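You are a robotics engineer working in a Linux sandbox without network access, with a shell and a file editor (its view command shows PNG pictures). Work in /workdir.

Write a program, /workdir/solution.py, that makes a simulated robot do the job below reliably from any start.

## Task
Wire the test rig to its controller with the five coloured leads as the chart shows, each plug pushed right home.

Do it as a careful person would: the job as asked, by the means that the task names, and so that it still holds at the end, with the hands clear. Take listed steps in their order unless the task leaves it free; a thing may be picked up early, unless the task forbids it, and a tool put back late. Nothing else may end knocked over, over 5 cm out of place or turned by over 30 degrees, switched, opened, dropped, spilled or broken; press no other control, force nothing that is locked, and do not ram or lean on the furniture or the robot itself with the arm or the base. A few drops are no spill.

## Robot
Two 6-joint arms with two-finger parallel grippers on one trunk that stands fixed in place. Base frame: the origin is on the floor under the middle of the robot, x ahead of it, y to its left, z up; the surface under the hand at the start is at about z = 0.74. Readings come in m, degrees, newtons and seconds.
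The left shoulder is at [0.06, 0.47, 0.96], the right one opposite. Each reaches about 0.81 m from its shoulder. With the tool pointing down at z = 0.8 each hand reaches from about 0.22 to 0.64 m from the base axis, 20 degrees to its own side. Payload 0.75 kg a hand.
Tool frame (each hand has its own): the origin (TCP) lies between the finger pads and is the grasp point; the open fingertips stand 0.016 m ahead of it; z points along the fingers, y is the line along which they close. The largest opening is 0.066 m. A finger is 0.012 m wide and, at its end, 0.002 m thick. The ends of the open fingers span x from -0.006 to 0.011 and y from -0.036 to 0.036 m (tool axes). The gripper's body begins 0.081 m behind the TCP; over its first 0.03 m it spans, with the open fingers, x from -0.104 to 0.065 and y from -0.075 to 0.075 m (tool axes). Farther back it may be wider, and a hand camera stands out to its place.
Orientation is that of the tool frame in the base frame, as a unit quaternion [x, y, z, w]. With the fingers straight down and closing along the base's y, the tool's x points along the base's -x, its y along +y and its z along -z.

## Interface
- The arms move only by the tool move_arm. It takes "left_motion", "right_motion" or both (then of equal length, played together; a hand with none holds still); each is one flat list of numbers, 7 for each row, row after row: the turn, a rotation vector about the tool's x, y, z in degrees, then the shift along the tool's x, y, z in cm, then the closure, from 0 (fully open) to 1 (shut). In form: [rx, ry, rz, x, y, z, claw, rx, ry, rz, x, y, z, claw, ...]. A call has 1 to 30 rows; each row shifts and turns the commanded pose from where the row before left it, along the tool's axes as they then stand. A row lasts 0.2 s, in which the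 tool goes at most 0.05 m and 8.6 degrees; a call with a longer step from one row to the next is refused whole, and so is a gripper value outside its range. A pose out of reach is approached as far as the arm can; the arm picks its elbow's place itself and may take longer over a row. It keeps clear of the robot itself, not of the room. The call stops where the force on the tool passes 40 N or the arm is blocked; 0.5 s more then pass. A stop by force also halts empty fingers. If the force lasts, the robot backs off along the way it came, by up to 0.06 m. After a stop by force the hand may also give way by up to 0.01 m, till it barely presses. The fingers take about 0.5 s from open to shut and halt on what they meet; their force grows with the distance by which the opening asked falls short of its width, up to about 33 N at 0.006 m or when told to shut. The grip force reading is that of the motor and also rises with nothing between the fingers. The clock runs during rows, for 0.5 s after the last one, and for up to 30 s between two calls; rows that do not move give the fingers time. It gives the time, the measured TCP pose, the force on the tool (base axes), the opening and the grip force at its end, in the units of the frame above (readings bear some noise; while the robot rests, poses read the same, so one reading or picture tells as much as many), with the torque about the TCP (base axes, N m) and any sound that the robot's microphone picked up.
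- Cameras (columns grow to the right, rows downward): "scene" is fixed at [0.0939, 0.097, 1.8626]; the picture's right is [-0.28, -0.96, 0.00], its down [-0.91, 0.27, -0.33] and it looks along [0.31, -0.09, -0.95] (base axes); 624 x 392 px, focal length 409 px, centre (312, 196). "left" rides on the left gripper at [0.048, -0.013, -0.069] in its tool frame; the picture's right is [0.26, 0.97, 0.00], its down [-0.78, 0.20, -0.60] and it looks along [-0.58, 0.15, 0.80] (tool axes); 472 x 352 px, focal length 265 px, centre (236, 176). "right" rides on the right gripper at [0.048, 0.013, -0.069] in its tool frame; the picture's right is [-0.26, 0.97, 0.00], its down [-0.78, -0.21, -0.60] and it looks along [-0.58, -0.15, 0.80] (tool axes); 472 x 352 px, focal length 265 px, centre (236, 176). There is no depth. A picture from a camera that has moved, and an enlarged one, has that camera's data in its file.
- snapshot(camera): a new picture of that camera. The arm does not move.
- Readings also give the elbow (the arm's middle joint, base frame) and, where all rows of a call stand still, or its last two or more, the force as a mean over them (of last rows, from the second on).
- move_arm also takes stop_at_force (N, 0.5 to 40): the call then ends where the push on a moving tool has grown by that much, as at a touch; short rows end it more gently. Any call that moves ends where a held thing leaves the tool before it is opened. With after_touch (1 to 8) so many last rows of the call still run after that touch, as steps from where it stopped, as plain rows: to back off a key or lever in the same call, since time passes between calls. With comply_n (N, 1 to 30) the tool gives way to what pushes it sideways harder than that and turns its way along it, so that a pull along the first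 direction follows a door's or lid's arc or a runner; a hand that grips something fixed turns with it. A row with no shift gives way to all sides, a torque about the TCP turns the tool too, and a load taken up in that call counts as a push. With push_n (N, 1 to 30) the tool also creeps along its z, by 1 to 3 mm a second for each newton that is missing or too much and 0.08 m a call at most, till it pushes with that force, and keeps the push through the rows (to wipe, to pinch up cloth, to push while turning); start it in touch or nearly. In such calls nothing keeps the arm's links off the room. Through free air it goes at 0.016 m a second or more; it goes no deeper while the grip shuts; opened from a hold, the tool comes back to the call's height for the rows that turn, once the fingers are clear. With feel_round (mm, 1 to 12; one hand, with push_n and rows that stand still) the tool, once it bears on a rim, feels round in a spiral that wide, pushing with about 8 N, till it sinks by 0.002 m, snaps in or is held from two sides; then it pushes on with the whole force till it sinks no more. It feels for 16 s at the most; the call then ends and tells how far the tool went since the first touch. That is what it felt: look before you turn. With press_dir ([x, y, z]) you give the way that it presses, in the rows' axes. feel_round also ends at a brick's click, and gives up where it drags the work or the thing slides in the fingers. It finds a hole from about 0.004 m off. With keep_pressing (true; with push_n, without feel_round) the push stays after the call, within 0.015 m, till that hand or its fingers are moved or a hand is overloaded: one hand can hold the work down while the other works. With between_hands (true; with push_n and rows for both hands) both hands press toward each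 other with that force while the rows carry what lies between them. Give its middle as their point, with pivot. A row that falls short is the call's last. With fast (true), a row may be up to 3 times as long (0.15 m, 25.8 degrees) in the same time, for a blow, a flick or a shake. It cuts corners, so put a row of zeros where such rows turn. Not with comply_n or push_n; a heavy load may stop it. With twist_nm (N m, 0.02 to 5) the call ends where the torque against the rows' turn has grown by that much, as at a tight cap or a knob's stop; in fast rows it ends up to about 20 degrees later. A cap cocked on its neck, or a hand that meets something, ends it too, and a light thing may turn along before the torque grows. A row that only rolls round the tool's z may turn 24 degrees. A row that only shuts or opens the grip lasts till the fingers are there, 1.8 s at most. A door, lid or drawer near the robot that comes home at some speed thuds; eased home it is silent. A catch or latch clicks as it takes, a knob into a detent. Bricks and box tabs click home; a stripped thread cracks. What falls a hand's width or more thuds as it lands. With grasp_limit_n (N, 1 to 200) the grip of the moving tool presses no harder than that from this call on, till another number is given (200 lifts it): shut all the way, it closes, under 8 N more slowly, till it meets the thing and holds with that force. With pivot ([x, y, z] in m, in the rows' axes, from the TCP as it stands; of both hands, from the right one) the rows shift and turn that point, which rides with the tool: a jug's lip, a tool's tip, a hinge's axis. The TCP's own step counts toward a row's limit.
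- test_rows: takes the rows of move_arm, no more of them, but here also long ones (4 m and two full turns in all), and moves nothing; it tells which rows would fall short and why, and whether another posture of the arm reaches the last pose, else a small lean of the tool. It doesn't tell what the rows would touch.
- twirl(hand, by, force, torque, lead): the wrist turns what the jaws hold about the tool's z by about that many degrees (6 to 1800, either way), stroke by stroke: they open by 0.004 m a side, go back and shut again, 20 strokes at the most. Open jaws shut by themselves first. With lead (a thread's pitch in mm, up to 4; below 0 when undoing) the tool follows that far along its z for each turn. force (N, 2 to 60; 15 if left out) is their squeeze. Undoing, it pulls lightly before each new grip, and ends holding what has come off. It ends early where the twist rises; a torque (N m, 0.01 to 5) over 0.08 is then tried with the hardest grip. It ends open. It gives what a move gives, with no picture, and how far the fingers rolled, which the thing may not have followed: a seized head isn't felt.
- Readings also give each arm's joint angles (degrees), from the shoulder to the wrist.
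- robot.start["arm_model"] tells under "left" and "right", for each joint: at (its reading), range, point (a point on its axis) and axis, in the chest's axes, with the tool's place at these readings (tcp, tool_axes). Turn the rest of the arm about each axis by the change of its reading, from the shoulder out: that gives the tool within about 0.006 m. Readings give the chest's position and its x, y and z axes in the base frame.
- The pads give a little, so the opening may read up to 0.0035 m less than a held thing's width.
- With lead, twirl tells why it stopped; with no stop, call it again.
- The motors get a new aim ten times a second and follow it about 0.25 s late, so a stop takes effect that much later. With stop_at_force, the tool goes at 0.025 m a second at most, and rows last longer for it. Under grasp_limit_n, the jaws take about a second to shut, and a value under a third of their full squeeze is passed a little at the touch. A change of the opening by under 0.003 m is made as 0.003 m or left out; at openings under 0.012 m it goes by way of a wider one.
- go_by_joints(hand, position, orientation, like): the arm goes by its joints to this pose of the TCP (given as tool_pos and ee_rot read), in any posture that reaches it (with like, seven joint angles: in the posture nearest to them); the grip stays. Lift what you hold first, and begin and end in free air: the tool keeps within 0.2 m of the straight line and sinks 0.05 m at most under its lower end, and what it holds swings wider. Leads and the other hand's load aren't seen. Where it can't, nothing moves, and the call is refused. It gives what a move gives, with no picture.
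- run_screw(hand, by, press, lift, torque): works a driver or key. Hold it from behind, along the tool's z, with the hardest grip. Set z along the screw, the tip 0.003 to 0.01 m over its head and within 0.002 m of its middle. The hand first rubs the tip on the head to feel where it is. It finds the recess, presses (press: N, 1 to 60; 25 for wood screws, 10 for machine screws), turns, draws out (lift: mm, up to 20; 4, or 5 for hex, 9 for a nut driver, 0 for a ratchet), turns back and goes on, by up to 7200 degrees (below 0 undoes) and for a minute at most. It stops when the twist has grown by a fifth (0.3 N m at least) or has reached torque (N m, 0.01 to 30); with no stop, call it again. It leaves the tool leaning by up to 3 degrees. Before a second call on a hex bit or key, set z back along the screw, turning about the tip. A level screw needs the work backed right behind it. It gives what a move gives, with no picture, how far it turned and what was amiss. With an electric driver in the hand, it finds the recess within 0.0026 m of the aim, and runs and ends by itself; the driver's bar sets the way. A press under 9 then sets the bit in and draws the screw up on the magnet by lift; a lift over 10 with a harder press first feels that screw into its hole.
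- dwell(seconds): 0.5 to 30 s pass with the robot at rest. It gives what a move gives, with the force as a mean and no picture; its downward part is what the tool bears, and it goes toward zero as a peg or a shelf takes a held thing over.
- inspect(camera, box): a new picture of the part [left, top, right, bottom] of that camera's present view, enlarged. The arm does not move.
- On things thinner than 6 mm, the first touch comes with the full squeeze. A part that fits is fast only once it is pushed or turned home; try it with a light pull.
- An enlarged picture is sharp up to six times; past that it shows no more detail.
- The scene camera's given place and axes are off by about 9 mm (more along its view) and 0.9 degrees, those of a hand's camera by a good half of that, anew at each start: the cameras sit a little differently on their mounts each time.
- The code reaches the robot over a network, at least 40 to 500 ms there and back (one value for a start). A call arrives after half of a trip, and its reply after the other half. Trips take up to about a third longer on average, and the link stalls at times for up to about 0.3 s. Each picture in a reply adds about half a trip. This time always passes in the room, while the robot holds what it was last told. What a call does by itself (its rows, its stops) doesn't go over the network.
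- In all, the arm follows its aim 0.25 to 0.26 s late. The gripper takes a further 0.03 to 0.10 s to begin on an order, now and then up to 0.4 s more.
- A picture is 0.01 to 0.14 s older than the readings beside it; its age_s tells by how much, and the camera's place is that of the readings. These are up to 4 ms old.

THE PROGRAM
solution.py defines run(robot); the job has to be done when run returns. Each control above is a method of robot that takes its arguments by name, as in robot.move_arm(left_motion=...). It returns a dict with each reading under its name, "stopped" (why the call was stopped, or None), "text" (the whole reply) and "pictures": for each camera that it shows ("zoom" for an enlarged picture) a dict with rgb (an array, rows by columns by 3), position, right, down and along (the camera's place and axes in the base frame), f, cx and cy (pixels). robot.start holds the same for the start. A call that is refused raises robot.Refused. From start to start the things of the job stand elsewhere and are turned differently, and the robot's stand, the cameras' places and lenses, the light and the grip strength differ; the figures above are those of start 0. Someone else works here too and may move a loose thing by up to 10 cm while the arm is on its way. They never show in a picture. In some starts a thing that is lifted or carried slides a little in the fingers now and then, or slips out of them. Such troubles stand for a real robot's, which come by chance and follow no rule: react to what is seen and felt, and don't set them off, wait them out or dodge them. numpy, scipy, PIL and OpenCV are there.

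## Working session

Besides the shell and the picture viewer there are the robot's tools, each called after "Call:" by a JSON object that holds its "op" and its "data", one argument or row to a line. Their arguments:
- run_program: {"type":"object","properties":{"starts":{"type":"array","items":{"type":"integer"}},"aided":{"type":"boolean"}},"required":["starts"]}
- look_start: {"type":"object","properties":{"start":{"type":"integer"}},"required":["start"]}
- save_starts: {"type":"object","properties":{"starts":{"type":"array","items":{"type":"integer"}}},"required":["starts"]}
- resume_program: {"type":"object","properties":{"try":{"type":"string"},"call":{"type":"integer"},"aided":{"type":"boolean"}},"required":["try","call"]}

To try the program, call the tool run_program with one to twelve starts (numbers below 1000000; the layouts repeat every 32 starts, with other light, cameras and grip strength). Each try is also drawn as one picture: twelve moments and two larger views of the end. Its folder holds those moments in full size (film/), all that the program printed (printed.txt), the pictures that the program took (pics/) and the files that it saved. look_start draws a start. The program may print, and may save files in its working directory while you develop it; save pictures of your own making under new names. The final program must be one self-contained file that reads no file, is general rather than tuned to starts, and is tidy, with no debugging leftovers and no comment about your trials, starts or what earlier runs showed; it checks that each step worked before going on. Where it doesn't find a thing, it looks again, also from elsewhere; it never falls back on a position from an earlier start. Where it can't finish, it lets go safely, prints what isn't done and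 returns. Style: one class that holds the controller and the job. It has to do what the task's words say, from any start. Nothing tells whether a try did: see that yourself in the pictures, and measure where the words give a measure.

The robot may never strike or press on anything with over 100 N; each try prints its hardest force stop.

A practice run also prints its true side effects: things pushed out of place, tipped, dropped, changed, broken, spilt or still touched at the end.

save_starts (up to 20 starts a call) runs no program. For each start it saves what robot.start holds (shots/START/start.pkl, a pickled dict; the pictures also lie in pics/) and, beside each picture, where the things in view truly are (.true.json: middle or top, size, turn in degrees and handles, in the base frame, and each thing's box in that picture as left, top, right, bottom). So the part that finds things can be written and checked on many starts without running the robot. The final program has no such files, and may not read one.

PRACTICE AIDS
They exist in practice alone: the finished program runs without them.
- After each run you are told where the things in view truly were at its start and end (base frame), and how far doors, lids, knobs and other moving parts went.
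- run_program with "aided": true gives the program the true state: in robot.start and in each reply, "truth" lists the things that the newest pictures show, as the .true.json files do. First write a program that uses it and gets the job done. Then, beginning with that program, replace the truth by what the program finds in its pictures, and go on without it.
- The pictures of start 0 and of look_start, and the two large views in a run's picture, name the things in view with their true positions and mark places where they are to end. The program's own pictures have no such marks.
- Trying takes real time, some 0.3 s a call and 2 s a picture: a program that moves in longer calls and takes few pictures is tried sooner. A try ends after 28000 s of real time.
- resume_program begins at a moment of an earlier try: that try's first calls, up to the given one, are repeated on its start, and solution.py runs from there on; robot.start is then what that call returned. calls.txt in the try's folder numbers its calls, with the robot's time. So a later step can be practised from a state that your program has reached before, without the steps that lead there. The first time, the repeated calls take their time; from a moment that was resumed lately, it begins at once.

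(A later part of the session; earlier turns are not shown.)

View /workdir/v/rect0.png

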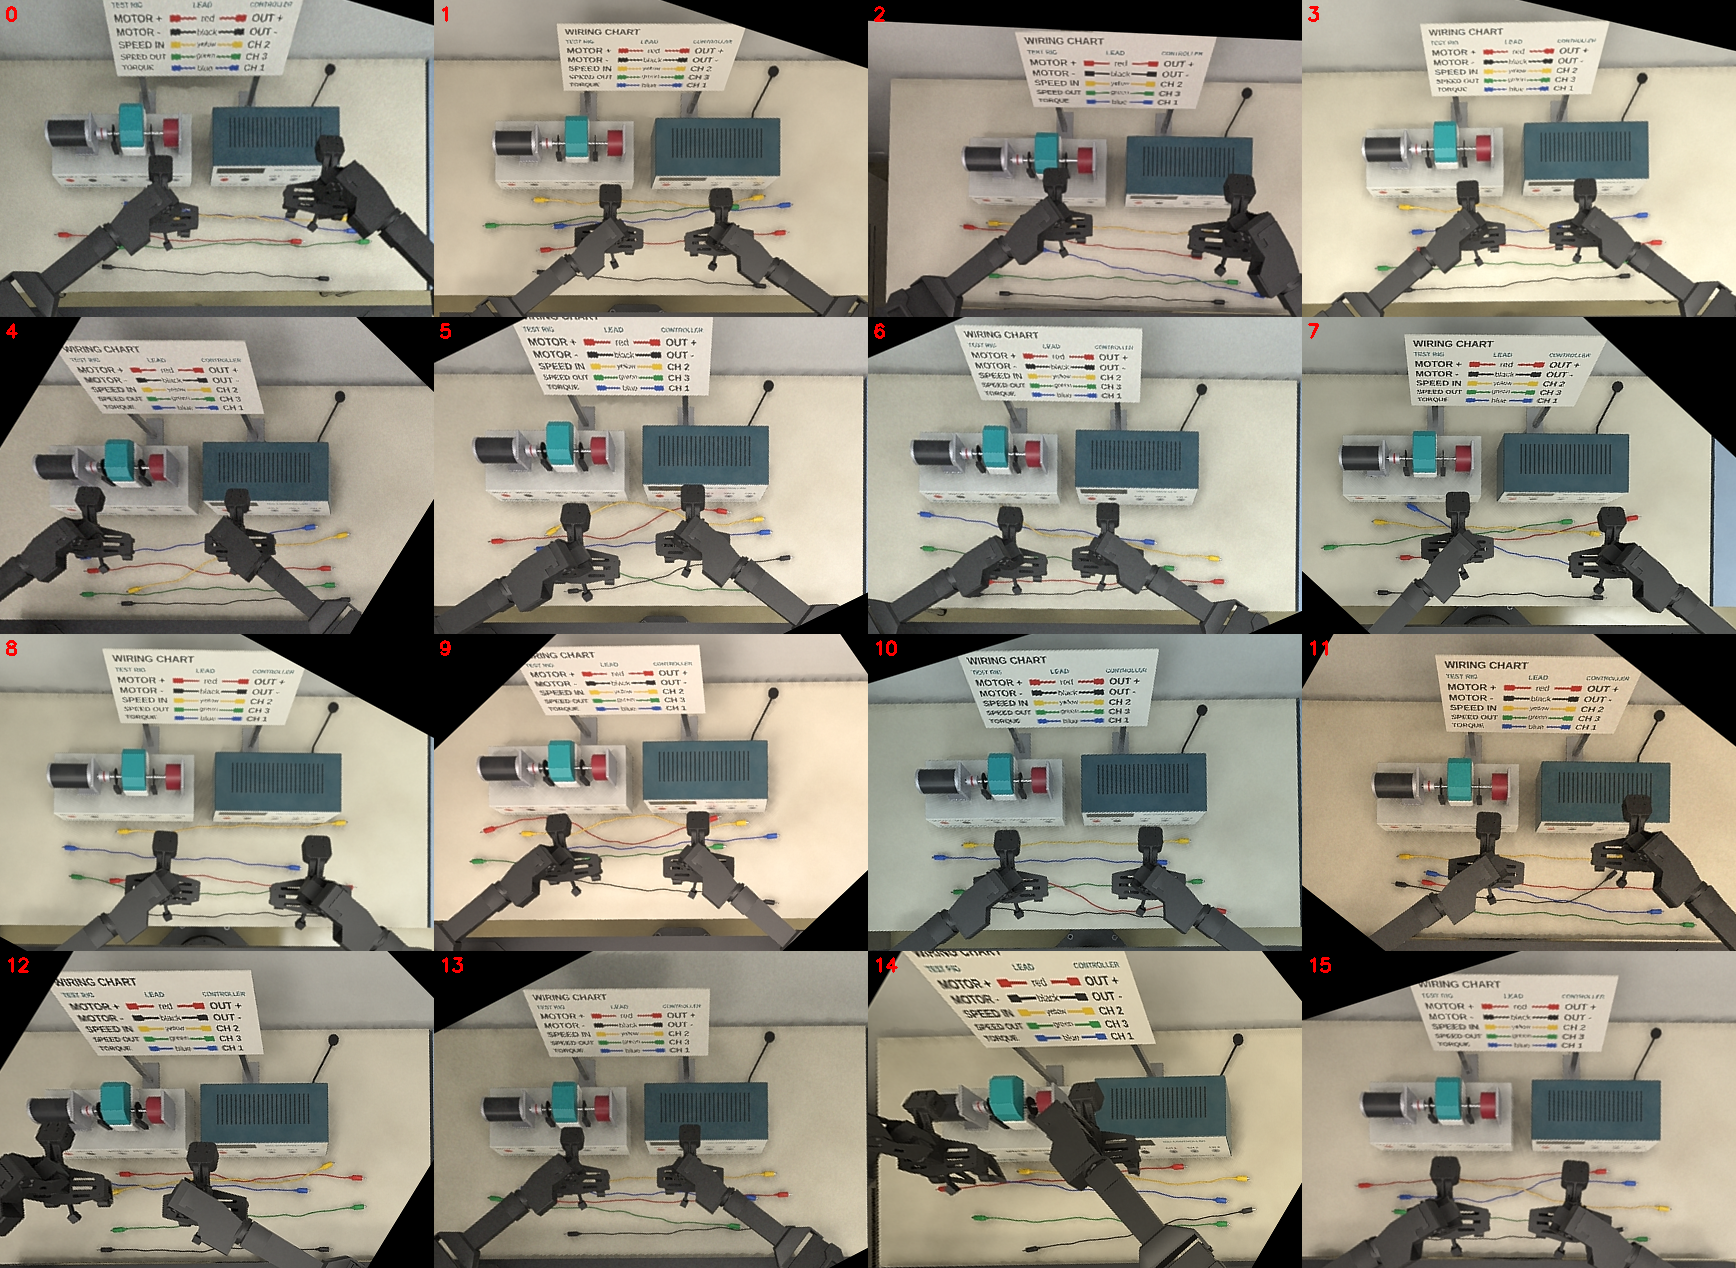

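View /workdir/v/rect16.png

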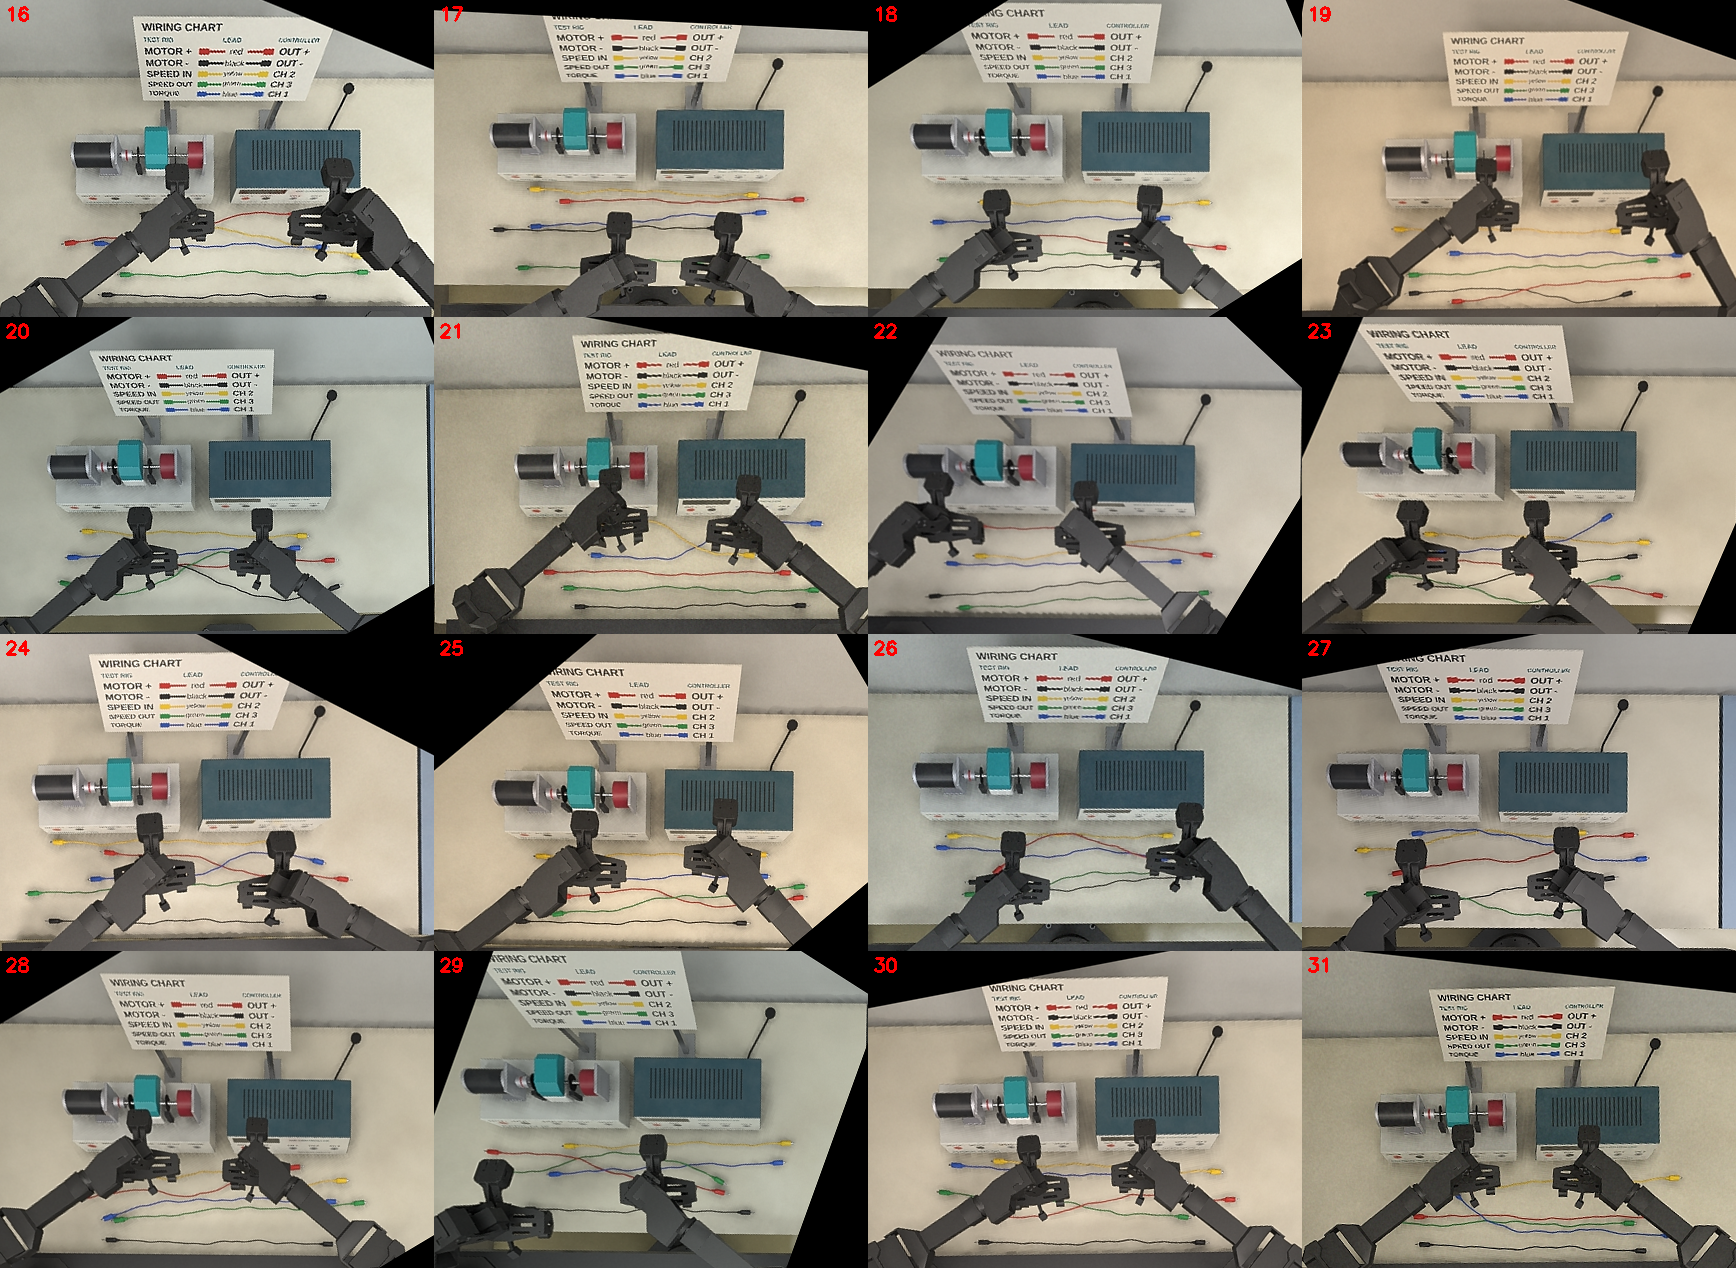

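```bash
cd /workdir; cat > base.py <<'E'
import numpy as np, cv2, pickle, time
from scipy.spatial.transform import Rotation as Rot
np.set_printoptions(precision=4,suppress=True,linewidth=160)
def frame(yaw,tilt,roll=0):
    """fingers down, tool -x toward yaw, then tilted so that the fingers point toward yaw"""
    R0=np.diag([-1.,1,-1])
    return (Rot.from_euler('z',yaw,degrees=True)*Rot.from_euler('x',roll,degrees=True)*Rot.from_euler('y',-tilt,degrees=True)).as_matrix()@R0
class B:
    def __init__(s,robot):
        s.r=robot; s.st=robot.start; s.claw={'left':0.,'right':0.}; s.log=[]
    def pose(s,h):
        return np.array(s.st[h+'_tool_pos']),Rot.from_quat(s.st[h+'_ee_rot']).as_matrix()
    def take(s,r,tag=''):
        if 'left_tool_pos' in r: s.st=r
        s.log.append((tag,r)); return r
    def rows(s,h,p,R,n=None,step=0.035,turn=7):
        p0,R0=s.pose(h)
        rv=Rot.from_matrix(R0.T@R).as_rotvec()
        if n is None: n=int(max(1,np.ceil(np.linalg.norm(p-p0)/step),np.ceil(np.degrees(np.linalg.norm(rv))/turn)))
        out=[];Rk=R0
        for k in range(n):
            out+=list(np.degrees(rv/n))+list(100*Rk.T@(p-p0)/n)+[s.claw[h]]
            Rk=Rk@Rot.from_rotvec(rv/n).as_matrix()
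        return [float(x) for x in out]
    def go(s,h,p,R,**kw):
        p=np.array(p,float)
        r=s.take(s.r.move_arm(**{h+'_motion':s.rows(h,p,R,kw.pop('n',None))},**kw),'go')
        q,Q=s.pose(h)
        print('go',h,p,'err mm',np.round(1000*(q-p),1),'rot',np.round(np.degrees(Rot.from_matrix(Q@R.T).as_rotvec()),1),'F',r[h+'_ft_force'],r['stopped'],'t',r['time_s'],list(r.get('pictures',{})))
        return r
    def save(s):
        pickle.dump(s.log,open('log.pkl','wb'))
E
cat base.py > solution.py; cat >> solution.py <<'E'
def run(robot):
    b=B(robot)
    print([a for a in dir(robot) if not a.startswith('_')])
    for i in range(2):
        r=b.take(robot.move_arm(left_motion=[0]*7)); print(r['left_tool_pos'],r['time_s'])
    print(r['text'])
    b.go('left',[0.42,0.22,0.86],frame(0,30))
    b.go('left',[0.42,0.22,0.86],frame(0,30))
    b.go('right',[0.42,-0.18,0.86],frame(0,30))
    b.go('right',[0.42,-0.18,0.86],frame(0,30))
    r=b.take(robot.snapshot(camera='left')); print(r['text'])
    b.take(robot.snapshot(camera='right'))
    b.take(robot.snapshot(camera='scene'))
    b.go('left',[0.47,0.22,0.80],frame(0,30))
    b.go('right',[0.47,-0.18,0.80],frame(0,30))
    r=b.take(robot.inspect(camera='left',box=[118,88,354,264])); print(r['text'],{k:v for k,v in r['pictures']['zoom'].items() if k!='rgb'},r['pictures']['zoom']['rgb'].shape)
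    b.take(robot.inspect(camera='right',box=[118,88,354,264]))
    r=b.take(robot.inspect(camera='left',box=[0,0,472,352])); print(r['pictures']['zoom']['rgb'].shape)
    r=b.take(robot.inspect(camera='scene',box=[0,0,624,392])); print(r['pictures']['zoom']['rgb'].shape)
    r=b.take(robot.inspect(camera='scene',box=[100,100,300,300])); print(r['pictures']['zoom']['rgb'].shape)
    b.go('left',[0.42,0.30,0.86],frame(45,15))
    b.go('left',[0.40,0.44,0.80],frame(90,15))
    b.take(robot.inspect(camera='left',box=[118,50,354,226]))
    b.go('left',[0.45,0.26,0.80],frame(90,15))
    b.take(robot.inspect(camera='left',box=[118,50,354,226]))
    b.save()
E
```

```text
(no output)
```

Call:
{"op": "run_program", "data": {
  "starts": [0],
  "aided": true
}}

```text
start 0: the program ran to its end; ended at 19 s after 21 calls; force stops 0; side effects: none; picture: runs/004_start0/film.png
truly, at the start (base frame, m): red lead middle [0.388, 0.094, 0.743]; red plug middle [0.4, 0.445, 0.748], turned -1.0 degrees; red plug middle [0.376, -0.256, 0.748], turned -1.0 degrees; black lead middle [0.284, -0.011, 0.743]; black plug middle [0.303, 0.315, 0.748], turned -2.0 degrees; black plug middle [0.265, -0.337, 0.748], turned -2.0 degrees; yellow lead middle [0.448, -0.063, 0.745]; yellow plug middle [0.45, 0.261, 0.748], turned 2.0 degrees; yellow plug middle [0.445, -0.387, 0.748], turned 179.0 degrees; green lead middle [0.367, -0.096, 0.743]; green plug middle [0.363, 0.264, 0.748], turned 2.0 degrees; green plug middle [0.374, -0.456, 0.748], turned 2.0 degrees; blue lead middle [0.451, -0.089, 0.743]; blue plug middle [0.49, 0.245, 0.748], turned -6.0 degrees; blue plug middle [0.407, -0.421, 0.748], turned 177.0 degrees
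truly, at the end (base frame, m): red lead middle [0.388, 0.094, 0.743]; red plug middle [0.376, -0.256, 0.748], turned -1.0 degrees; black lead middle [0.284, -0.011, 0.743]; black plug middle [0.303, 0.315, 0.748], turned -2.0 degrees; black plug middle [0.265, -0.337, 0.748], turned -2.0 degrees; yellow lead middle [0.448, -0.063, 0.745]; yellow plug middle [0.45, 0.261, 0.748], turned 2.0 degrees; yellow plug middle [0.445, -0.387, 0.748], turned 179.0 degrees; green lead middle [0.367, -0.096, 0.743]; green plug middle [0.363, 0.264, 0.748], turned 2.0 degrees; blue lead middle [0.451, -0.089, 0.743]; blue plug middle [0.49, 0.245, 0.748], turned -6.0 degrees; blue plug middle [0.407, -0.421, 0.748], turned 177.0 degrees
['Refused', 'start']
[0.3297, 0.1311, 1.0297] 0.8
[0.3297, 0.131, 1.0298] 1.7
time_s: 1.7
left_tool_pos: [0.3297, 0.131, 1.0298]
left_ee_rot: [0.0, 1.0, 0.006, -0.004]
left_ft_force: [-2.4, 2.7, -2.3]
left_mean force: [-1.67, 2.77, -2.26]
left_moment: [-0.26, -0.1, -0.06]
left_opening: 0.066
left_gripper_force: 0.1
left_joint angles: [51.5, 15.2, 0.0, 75.7, -0.1, 89.9, 51.5]
left_elbow: [0.145, 0.3637, 1.234]
right_tool_pos: [0.3694, -0.1967, 1.0302]
right_ee_rot: [-0.001, 1.0, -0.004, -0.004]
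right_ft_force: [0.3, 0.0, -0.8]
right_mean force: [-0.46, 0.39, -0.67]
right_moment: [0.03, -0.19, 0.0]
right_opening: 0.066
right_gripper_force: 0.1
right_joint angles: [41.5, 11.0, 0.0, 81.5, 0.0, 88.2, 41.4]
right_elbow: [0.147, -0.3933, 1.2428]
left joints allow a turn about the tool's z of: [220.0, -120.0]
chest position: [-0.0002, -0.0, 0.96]
chest axes: [[1.0, 0.0, 0.0], [0.0, 1.0, 0.0], [0.0, 0.0, 1.0]]
go left [0.42 0.22 0.86] err mm [-0.1 -5.8  7.5] rot [-0.9 -0.4  0.1] F [1.3, -2.4, 4.7] None t 3.7 []
go left [0.42 0.22 0.86] err mm [ 1.3  0.2 -1.3] rot [-0.1 -0.4 -0. ] F [0.3, -1.9, 4.5] None t 4.7 []
go right [ 0.42 -0.18  0.86] err mm [1.9 1.2 9.6] rot [ 0.5 -0.4 -0.7] F [2.8, 2.3, 5.0] None t 6.6 []
go right [ 0.42 -0.18  0.86] err mm [ 0.9  0.8 -0.4] rot [ 0.2 -0.4  0.3] F [2.0, 2.5, 6.1] None t 7.5 []
taken
go left [0.47 0.22 0.8 ] err mm [-5.4  2.3 -3. ] rot [0.4 0.9 0.1] F [-8.8, 6.4, 4.1] None t 9.5 []
go right [ 0.47 -0.18  0.8 ] err mm [-4.8 -4.2 -5.2] rot [-0.7  0.9 -0.2] F [-8.4, -7.9, 3.6] None t 10.8 []
2.00 times; it has an f, cx and cy of its own {'position': array([0.391 , 0.2106, 0.8324]), 'right': array([-0.2254,  0.9672, -0.117 ]), 'down': array([0.3892, 0.1995, 0.8993]), 'along': array([ 0.8931,  0.1572, -0.4214]), 'f': 529.3, 'cx': 236.0, 'cy': 176.0, 'age_s': 0.107} (352, 472, 3)
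(352, 472, 3)
(392, 624, 3)
(392, 624, 3)
go left [0.42 0.3  0.86] err mm [  2.1   0.3 -10.6] rot [ 0.4  0.7 -1.1] F [7.2, -4.4, -5.0] None t 14.1 []
go left [0.4  0.44 0.8 ] err mm [ 0.3 -4.6 10. ] rot [-0.8 -1.3  0.2] F [3.9, -2.4, 2.8] None t 16.1 []
go left [0.45 0.26 0.8 ] err mm [-0.5  6.9 -2.6] rot [0.  0.2 0.5] F [-11.8, 7.8, 1.3] None t 18.4 []
```

```bash
cd /workdir; ls runs/004_start0 runs/004_start0/pics; cat runs/004_start0/calls.txt | cut -c1-150 | head -30; cat > mont.py <<'E'
import sys,glob,numpy as np,cv2
from PIL import Image
def mont(files,out,cols=3,scale=1):
    ims=[]
    for f in files:
        im=np.array(Image.open(f).convert('RGB'))
        if scale!=1: im=cv2.resize(im,None,fx=scale,fy=scale,interpolation=cv2.INTER_CUBIC if scale>1 else cv2.INTER_AREA)
        cv2.putText(im,f.split('/')[-1][:-4],(3,12),0,0.45,(255,0,255),1); ims.append(im)
    H=max(i.shape[0] for i in ims);W=max(i.shape[1] for i in ims)
    rows=(len(ims)+cols-1)//cols
    g=np.zeros((rows*H,cols*W,3),'u1')
    for k,i in enumerate(ims): g[k//cols*H:k//cols*H+i.shape[0],k%cols*W:k%cols*W+i.shape[1]]=i
    Image.fromarray(g).save(out)
if __name__=='__main__':
    mont(sys.argv[3:],'v/m.png',int(sys.argv[1]),float(sys.argv[2]))
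E
python3 mont.py 3 1 $(ls runs/004_start0/pics/*.png | grep -v 000_)
```

```text
runs/004_start0:
calls.txt
film
film.png
log.pkl
pics
printed.txt
solution.py

runs/004_start0/pics:
000_left.json
000_left.png
000_right.json
000_right.png
000_scene.json
000_scene.png
008_left.json
008_left.png
009_right.json
009_right.png
010_scene.json
010_scene.png
013_zoom.json
013_zoom.png
014_zoom.json
014_zoom.png
015_zoom.json
015_zoom.png
016_zoom.json
016_zoom.png
017_zoom.json
017_zoom.png
021_zoom.json
021_zoom.png
023_zoom.json
023_zoom.png
1 0.8 s move_arm
2 1.7 s move_arm
3 3.7 s move_arm
4 4.7 s move_arm
5 6.6 s move_arm
6 7.5 s move_arm
7 7.6 s snapshot
8 7.9 s snapshot
9 8.1 s snapshot
10 9.5 s move_arm
11 10.8 s move_arm
12 10.9 s inspect
13 11.2 s inspect
14 11.4 s inspect
15 11.7 s inspect
16 11.9 s inspect
17 14.1 s move_arm
18 16.1 s move_arm
19 16.3 s inspect
20 18.4 s move_arm
21 18.5 s inspect
```

View /workdir/v/m.png

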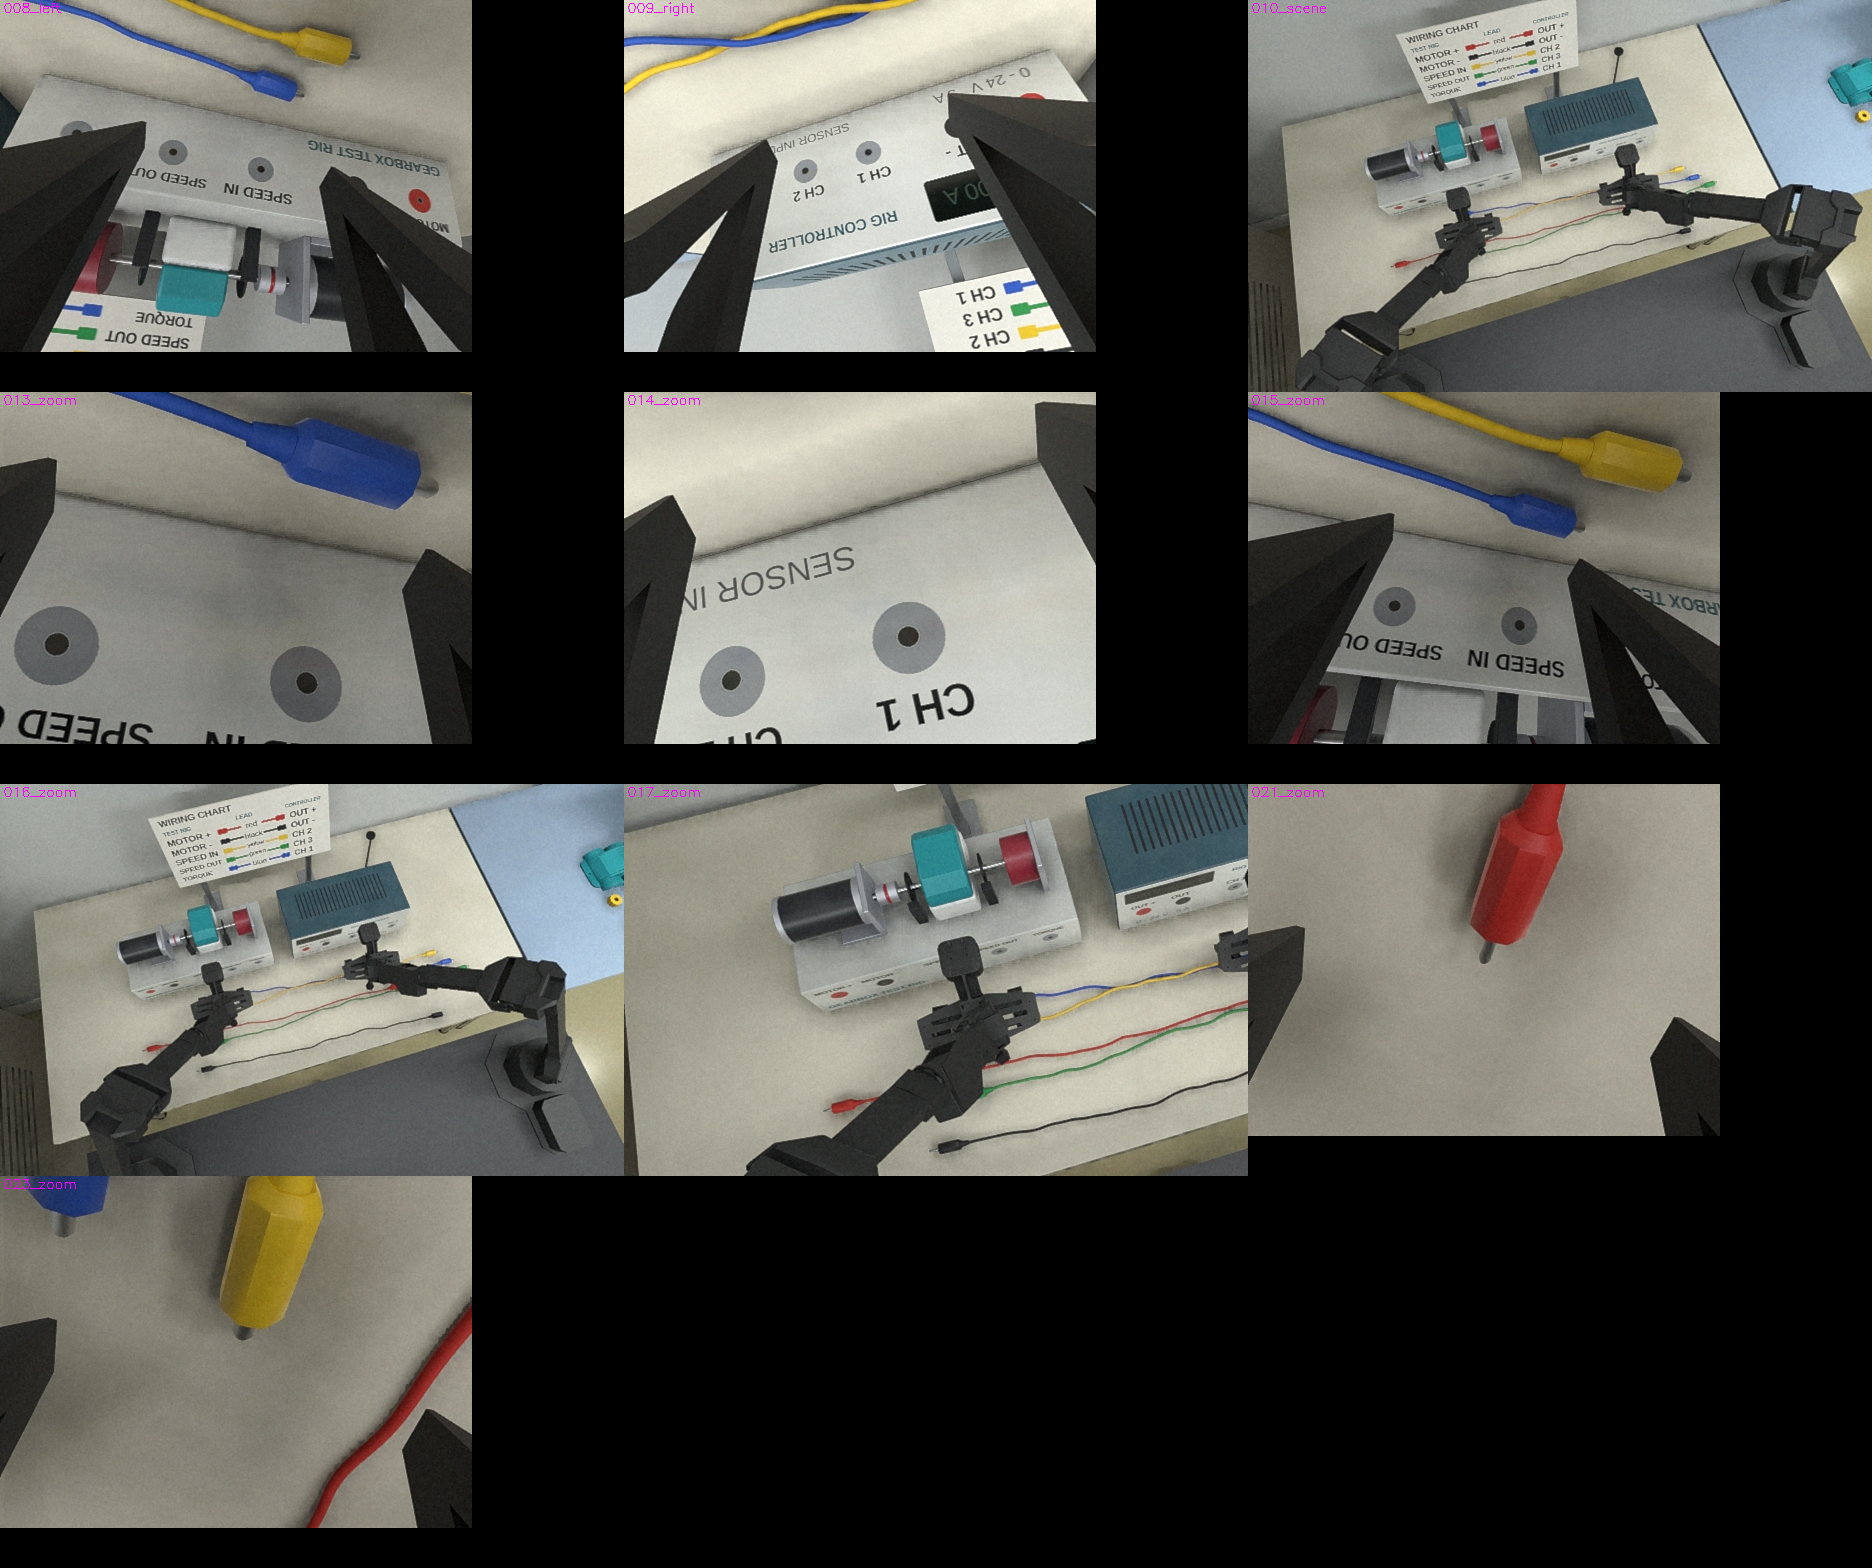

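```bash
cd /workdir; cat > u.py <<'E'
import json,numpy as np,cv2,pickle
from PIL import Image
np.set_printoptions(precision=4,suppress=True,linewidth=160)
def load(f):
    p=json.load(open(f[:-4]+'.json')); p={k:(np.array(v) if isinstance(v,list) else v) for k,v in p.items()}
    p['rgb']=np.array(Image.open(f).convert('RGB')); return p
def ray(p,u,v):
    d=p['along']+p['right']*(u-p['cx'])/p['f']+p['down']*(v-p['cy'])/p['f']; return p['position'],d/np.linalg.norm(d)
def tri(rs):
    A=sum(np.eye(3)-np.outer(d,d) for o,d in rs); b=sum((np.eye(3)-np.outer(d,d))@o for o,d in rs); return np.linalg.solve(A,b)
def hit(r,ax,val):
    o,d=r; return o+d*(val-o[ax])/d[ax]
def proj(p,P):
    P=np.asarray(P)-p['position']; d=P@p['along']; return np.stack([p['cx']+p['f']*(P@p['right'])/d,p['cy']+p['f']*(P@p['down'])/d],-1)
E
python3 - <<'E'
from u import *
D='runs/004_start0/pics/'
a=load(D+'008_left.png');b=load(D+'015_zoom.png');c=load(D+'000_left.png');s=load(D+'017_zoom.png')
print(tri([ray(a,173,152),ray(b,146,214),ray(c,229,196)]),tri([ray(a,261,169),ray(b,271,233),ray(c,275,204)]))
print('torque',tri([ray(c,180,187),ray(s,426,153),ray(a,77,133)]),'mot+',tri([ray(a,420,201),ray(s,215,211)]))
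for x in (0.55,0.56,0.57): print(x,[hit(ray(s,*q),0,x) for q in [(215,211),(261,198),(375,167),(426,153),(519,128),(559,117),(610,103)]])
a=load(D+'009_right.png');b=load(D+'014_zoom.png');c=load(D+'000_right.png')
print(tri([ray(a,244,152),ray(b,284,244),ray(c,277,158)]),tri([ray(a,181,171),ray(b,107,288),ray(c,237,169)]))
L=pickle.load(open('runs/004_start0/log.pkl','rb'))
for t,r in L[:9]:
    print(t,list(r.keys()) if t!='go' else len(r.get('truth',[])))
print(L[6][1]['truth'])
E
```

```text
[0.5396 0.1859 0.794 ] [0.5325 0.257  0.796 ]
torque [0.5393 0.1148 0.7955] mot+ [0.5448 0.4277 0.7866]
0.55 [array([0.55  , 0.434 , 0.7701]), array([0.55  , 0.3671, 0.7722]), array([0.55  , 0.1998, 0.7732]), array([0.55  , 0.1235, 0.7741]), array([ 0.55  , -0.0176,  0.7738]), array([ 0.55  , -0.0793,  0.7746]), array([ 0.55  , -0.1586,  0.7755])]
0.56 [array([0.56  , 0.4414, 0.7462]), array([0.56  , 0.373 , 0.7483]), array([0.56  , 0.202 , 0.7493]), array([0.56  , 0.1241, 0.7502]), array([ 0.56  , -0.0201,  0.7499]), array([ 0.56  , -0.0831,  0.7508]), array([ 0.56  , -0.1642,  0.7517])]
0.57 [array([0.57  , 0.4488, 0.7222]), array([0.57  , 0.3789, 0.7244]), array([0.57  , 0.2043, 0.7254]), array([0.57  , 0.1247, 0.7264]), array([ 0.57  , -0.0226,  0.7261]), array([ 0.57  , -0.087 ,  0.7269]), array([ 0.57  , -0.1698,  0.7279])]
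[ 0.5207 -0.1841  0.7963] [ 0.5256 -0.238   0.7978]
 ['stopped', 'text', 'time_s', 'left_tool_pos', 'left_ee_rot', 'left_ft_force', 'left_mean force', 'left_moment', 'left_opening', 'left_gripper_force', 'left_joint angles', 'left_elbow', 'right_tool_pos', 'right_ee_rot', 'right_ft_force', 'right_mean force', 'right_moment', 'right_opening', 'right_gripper_force', 'right_joint angles', 'right_elbow', "left joints allow a turn about the tool's z of", 'chest position', 'chest axes', 'truth', 'pictures']
 ['stopped', 'text', 'time_s', 'left_tool_pos', 'left_ee_rot', 'left_ft_force', 'left_mean force', 'left_moment', 'left_opening', 'left_gripper_force', 'left_joint angles', 'left_elbow', 'right_tool_pos', 'right_ee_rot', 'right_ft_force', 'right_mean force', 'right_moment', 'right_opening', 'right_gripper_force', 'right_joint angles', 'right_elbow', "left joints allow a turn about the tool's z of", 'chest position', 'chest axes', 'truth', 'pictures']
go 15
go 15
go 15
go 15
 ['stopped', 'text', 'taken', 'truth', 'pictures']
 ['stopped', 'text', 'taken', 'truth', 'pictures']
 ['stopped', 'text', 'taken', 'truth', 'pictures']
[{'name': 'red lead', 'centre': [0.388, 0.094, 0.743], 'corners': [[0.399, 0.419, 0.748], [0.377, -0.23, 0.748], [0.377, -0.23, 0.748], [0.399, 0.419, 0.748]], 'top_z': 0.748}, {'name': 'red plug', 'centre': [0.4, 0.445, 0.748], 'size': [0.016, 0.016, 0.055], 'yaw': -1.0, 'tilt': 90, 'foot_top_z': [0.739, 0.756]}, {'name': 'red plug', 'centre': [0.376, -0.256, 0.748], 'size': [0.016, 0.016, 0.055], 'yaw': -1.0, 'tilt': 90, 'foot_top_z': [0.739, 0.756]}, {'name': 'black lead', 'centre': [0.284, -0.011, 0.743], 'corners': [[0.301, 0.289, 0.748], [0.266, -0.312, 0.748], [0.266, -0.312, 0.748], [0.301, 0.289, 0.748]], 'top_z': 0.748}, {'name': 'black plug',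 'centre': [0.303, 0.315, 0.748], 'size': [0.016, 0.016, 0.055], 'yaw': -2.0, 'tilt': 90, 'foot_top_z': [0.739, 0.756]}, {'name': 'black plug', 'centre': [0.265, -0.337, 0.748], 'size': [0.016, 0.016, 0.055], 'yaw': -2.0, 'tilt': 90, 'foot_top_z': [0.739, 0.756]}, {'name': 'yellow lead', 'centre': [0.448, -0.063, 0.745], 'corners': [[0.451, 0.238, 0.748], [0.451, 0.238, 0.748], [0.445, -0.364, 0.748], [0.445, -0.364, 0.748]], 'top_z': 0.748}, {'name': 'yellow plug', 'centre': [0.45, 0.261, 0.748], 'size': [0.016, 0.016, 0.05], 'yaw': 2.0, 'tilt': 90, 'foot_top_z': [0.739, 0.757]}, {'name': 'yellow plug', 'centre': [0.445, -0.387, 0.748], 'size': [0.016, 0.016, 0.05], 'yaw': 179.0, 'tilt': 90, 'foot_top_z': [0.738, 0.758]}, {'name': 'green lead', 'centre': [0.367, -0.096, 0.743], 'corners': [[0.364, 0.241, 0.748], [0.364, 0.241, 0.748], [0.374, -0.433, 0.748], [0.374, -0.433, 0.748]], 'top_z': 0.748}, {'name': 'green plug', 'centre': [0.374, -0.456, 0.748], 'size': [0.016, 0.016, 0.05], 'yaw': 2.0, 'tilt': 90, 'foot_top_z': [0.739, 0.756]}, {'name': 'blue lead', 'centre': [0.451, -0.089, 0.743], 'corners': [[0.487, 0.222, 0.748], [0.409, -0.398, 0.748], [0.409, -0.398, 0.748], [0.487, 0.222, 0.748]], 'top_z': 0.748}, {'name': 'blue plug', 'centre': [0.49, 0.245, 0.748], 'size': [0.016, 0.016, 0.05], 'yaw': -6.0, 'tilt': 90, 'foot_top_z': [0.739, 0.756]}, {'name': 'blue plug', 'centre': [0.407, -0.421, 0.748], 'size': [0.016, 0.016, 0.05], 'yaw': 177.0, 'tilt': 90, 'foot_top_z': [0.738, 0.758]}]
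```

```bash
cd /workdir; cat base.py > solution.py; cat >> solution.py <<'E'
def tr(r,name,side):
    return [(t['centre'],t['yaw'],t['tilt'],t['foot_top_z']) for t in r['truth'] if t['name']==name and t['centre'][1]*side>0]
def run(robot):
    b=B(robot); h='left'
    R=frame(89,15)
    b.go(h,[0.40,0.35,0.90],frame(45,15))
    b.go(h,[0.40,0.448,0.80],R);b.go(h,[0.40,0.448,0.80],R)
    for c in (0,0.4,0.75,1,0.4):
        b.claw[h]=c; r=b.take(robot.move_arm(left_motion=[0]*6+[c])); print(c,r['left_opening'],r['left_gripper_force'])
        b.take(robot.snapshot(camera=h))
    b.go(h,[0.40,0.447,0.775],R)
    d=R.T@np.array([0,0,-0.3])
    for i in range(10):
        r=b.take(robot.move_arm(left_motion=[0,0,0,*map(float,d),0.4]+[0]*6+[0.4]+[0]*6+[0.4])); print(r['left_tool_pos'],r['left_ee_rot'],r['left_mean force'],r['left_moment'])
    b.take(robot.snapshot(camera=h))
    for i in range(3):
        r=b.take(robot.move_arm(left_motion=[0,0,0,*map(float,-d),0.4]+[0]*6+[0.4]+[0]*6+[0.4])); print(r['left_tool_pos'],r['left_ee_rot'],r['left_mean force'],r['left_moment'])
    b.claw[h]=1; r=b.take(robot.move_arm(left_motion=[0]*6+[1])); print(r['text'])
    r=b.take(robot.snapshot(camera=h)); print(tr(r,'red plug',1))
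    b.go(h,[0.40,0.44,0.82],R)
    r=b.take(robot.snapshot(camera=h)); print(tr(r,'red plug',1),b.pose(h))
    R=frame(0,15)
    b.go(h,[0.47,0.42,0.80],R);b.go(h,[0.47,0.42,0.80],R)
    r=b.take(robot.snapshot(camera=h)); print(tr(r,'red plug',1),b.pose(h))
    b.go(h,[0.49,0.42,0.80],R)
    r=b.take(robot.snapshot(camera=h)); print(tr(r,'red plug',1),b.pose(h))
    r=b.take(robot.inspect(camera=h,box=[130,60,330,210]))
    r=b.take(robot.snapshot(camera='scene'))
    b.save()
E
```

```text
(no output)
```

Call:
{"op": "run_program", "data": {
  "starts": [0],
  "aided": true
}}

```text
start 0: the program ran to its end; ended at 38 s after 39 calls; force stops 1, the hardest at 40 N; side effects: rig red lead a is still touched; picture: runs/005_start0/film.png
truly, at the start (base frame, m): red lead middle [0.388, 0.094, 0.743]; red plug middle [0.4, 0.445, 0.748], turned -1.0 degrees; red plug middle [0.376, -0.256, 0.748], turned -1.0 degrees; black lead middle [0.284, -0.011, 0.743]; black plug middle [0.303, 0.315, 0.748], turned -2.0 degrees; black plug middle [0.265, -0.337, 0.748], turned -2.0 degrees; yellow lead middle [0.448, -0.063, 0.745]; yellow plug middle [0.45, 0.261, 0.748], turned 2.0 degrees; yellow plug middle [0.445, -0.387, 0.748], turned 179.0 degrees; green lead middle [0.367, -0.096, 0.743]; green plug middle [0.363, 0.264, 0.748], turned 2.0 degrees; green plug middle [0.374, -0.456, 0.748], turned 2.0 degrees; blue lead middle [0.451, -0.089, 0.743]; blue plug middle [0.49, 0.245, 0.748], turned -6.0 degrees; blue plug middle [0.407, -0.421, 0.748], turned 177.0 degrees
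truly, at the end (base frame, m): red lead middle [0.384, 0.135, 0.75]; red plug middle [0.487, 0.418, 0.787], turned -169.0 degrees; red plug middle [0.378, -0.213, 0.748], turned 180.0 degrees; black lead middle [0.284, -0.011, 0.743]; black plug middle [0.303, 0.315, 0.748], turned -2.0 degrees; black plug middle [0.265, -0.337, 0.748], turned -2.0 degrees; yellow lead middle [0.448, -0.063, 0.745]; yellow plug middle [0.45, 0.261, 0.748], turned 2.0 degrees; yellow plug middle [0.445, -0.387, 0.748], turned 179.0 degrees; green lead middle [0.368, -0.096, 0.743]; green plug middle [0.364, 0.264, 0.748], turned 142.0 degrees; green plug middle [0.374, -0.456, 0.748], turned 2.0 degrees; blue lead middle [0.451, -0.089, 0.743]; blue plug middle [0.49, 0.245, 0.748], turned -6.0 degrees; blue plug middle [0.407, -0.421, 0.748], turned 177.0 degrees
8] [-0.695, 0.706, 0.095, 0.094] [-11.41, 0.25, 23.69] [-0.16, 0.29, 0.1]
[0.3989, 0.4481, 0.7567] [-0.695, 0.706, 0.095, 0.096] [-13.64, 0.0, 31.33] [-0.07, 0.65, 0.16]
[0.3993, 0.4478, 0.757] [-0.693, 0.708, 0.095, 0.096] [-12.75, -1.38, 37.07] [-0.17, 0.15, -0.07]
[0.399, 0.4477, 0.7572] [-0.692, 0.709, 0.095, 0.096] [1.67, -1.13, -0.52] [-0.12, -0.15, -0.08]
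[0.3979, 0.4476, 0.7575] [-0.692, 0.709, 0.097, 0.094] [4.32, -1.27, -6.85] [-0.12, -0.26, -0.11]
[0.3976, 0.4479, 0.7599] [-0.692, 0.709, 0.098, 0.093] [6.55, -1.92, -7.97] [-0.12, -0.25, -0.12]
time_s: 30.3
left_tool_pos: [0.3968, 0.4487, 0.7603]
left_ee_rot: [-0.693, 0.708, 0.101, 0.093]
left_ft_force: [0.0, 0.3, -0.4]
left_mean force: [2.43, 0.24, -3.08]
left_moment: [-0.17, -0.2, -0.01]
left_opening: 0.0146
left_gripper_force: 33.2
left_joint angles: [12.6, 25.7, 0.0, 121.4, -24.5, 39.4, 121.3]
left_elbow: [0.2401, 0.4301, 1.2042]
right_tool_pos: [0.3692, -0.197, 1.0303]
right_ee_rot: [0.0, 1.0, -0.004, -0.005]
right_ft_force: [-0.9, -0.2, -0.7]
right_mean force: [0.3, -0.04, -0.31]
right_moment: [0.01, -0.03, -0.01]
right_opening: 0.066
right_gripper_force: 0.1
right_joint angles: [41.4, 11.0, 0.0, 81.5, 0.0, 88.3, 41.4]
right_elbow: [0.147, -0.3933, 1.2428]
left joints allow a turn about the tool's z of: [290.0, -50.0]
chest position: [-0.0, 0.0, 0.9601]
chest axes: [[1.0, 0.0, 0.0], [0.0, 1.0, 0.0], [0.0, 0.0, 1.0]]
stops so far: 1, the hardest at 40 N
[([0.399, 0.445, 0.749], 43.0, 91, [0.74, 0.757])]
go left [0.4  0.44 0.82] err mm [-3.4  3.2 -4.4] rot [0.  0.4 0.1] F [-2.0, 1.0, -7.5] None t 31.6 []
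[([0.398, 0.44, 0.805], 11.0, 90, [0.796, 0.813])] (array([0.3966, 0.4432, 0.8156]), array([[-0.0174, -0.9998, -0.002 ],
       [-0.9656,  0.0163,  0.2594],
       [-0.2593,  0.0064, -0.9658]]))
go left [0.47 0.42 0.8 ] err mm [ 2.6 -4.5 13.4] rot [-0.2 -1.3 -0.3] F [-11.1, 0.6, 2.6] None t 35.2 []
go left [0.47 0.42 0.8 ] err mm [ 1.9 -0.4  0.9] rot [-0.2 -0.3 -0. ] F [-10.4, 0.8, 3.6] None t 36.1 []
[([0.469, 0.418, 0.789], -137.0, 89, [0.78, 0.797])] (array([0.4719, 0.4196, 0.8009]), array([[-0.9646,  0.0005,  0.2637],
       [-0.0005,  1.    , -0.004 ],
       [-0.2637, -0.004 , -0.9646]]))
go left [0.49 0.42 0.8 ] err mm [-1.6 -0.2 -0.3] rot [ 0.1  0.1 -0.1] F [-10.7, 1.0, 1.6] None t 37.2 []
[([0.487, 0.418, 0.787], -169.0, 89, [0.779, 0.796])] (array([0.4884, 0.4198, 0.7997]), array([[-0.9662,  0.0017,  0.2579],
       [ 0.0022,  1.    ,  0.0017],
       [-0.2579,  0.0022, -0.9662]]))
```

```bash
cd /workdir; python3 mont.py 4 1 $(ls runs/005*/pics/*.png | grep -v 000_)
```

```text
(no output)
```

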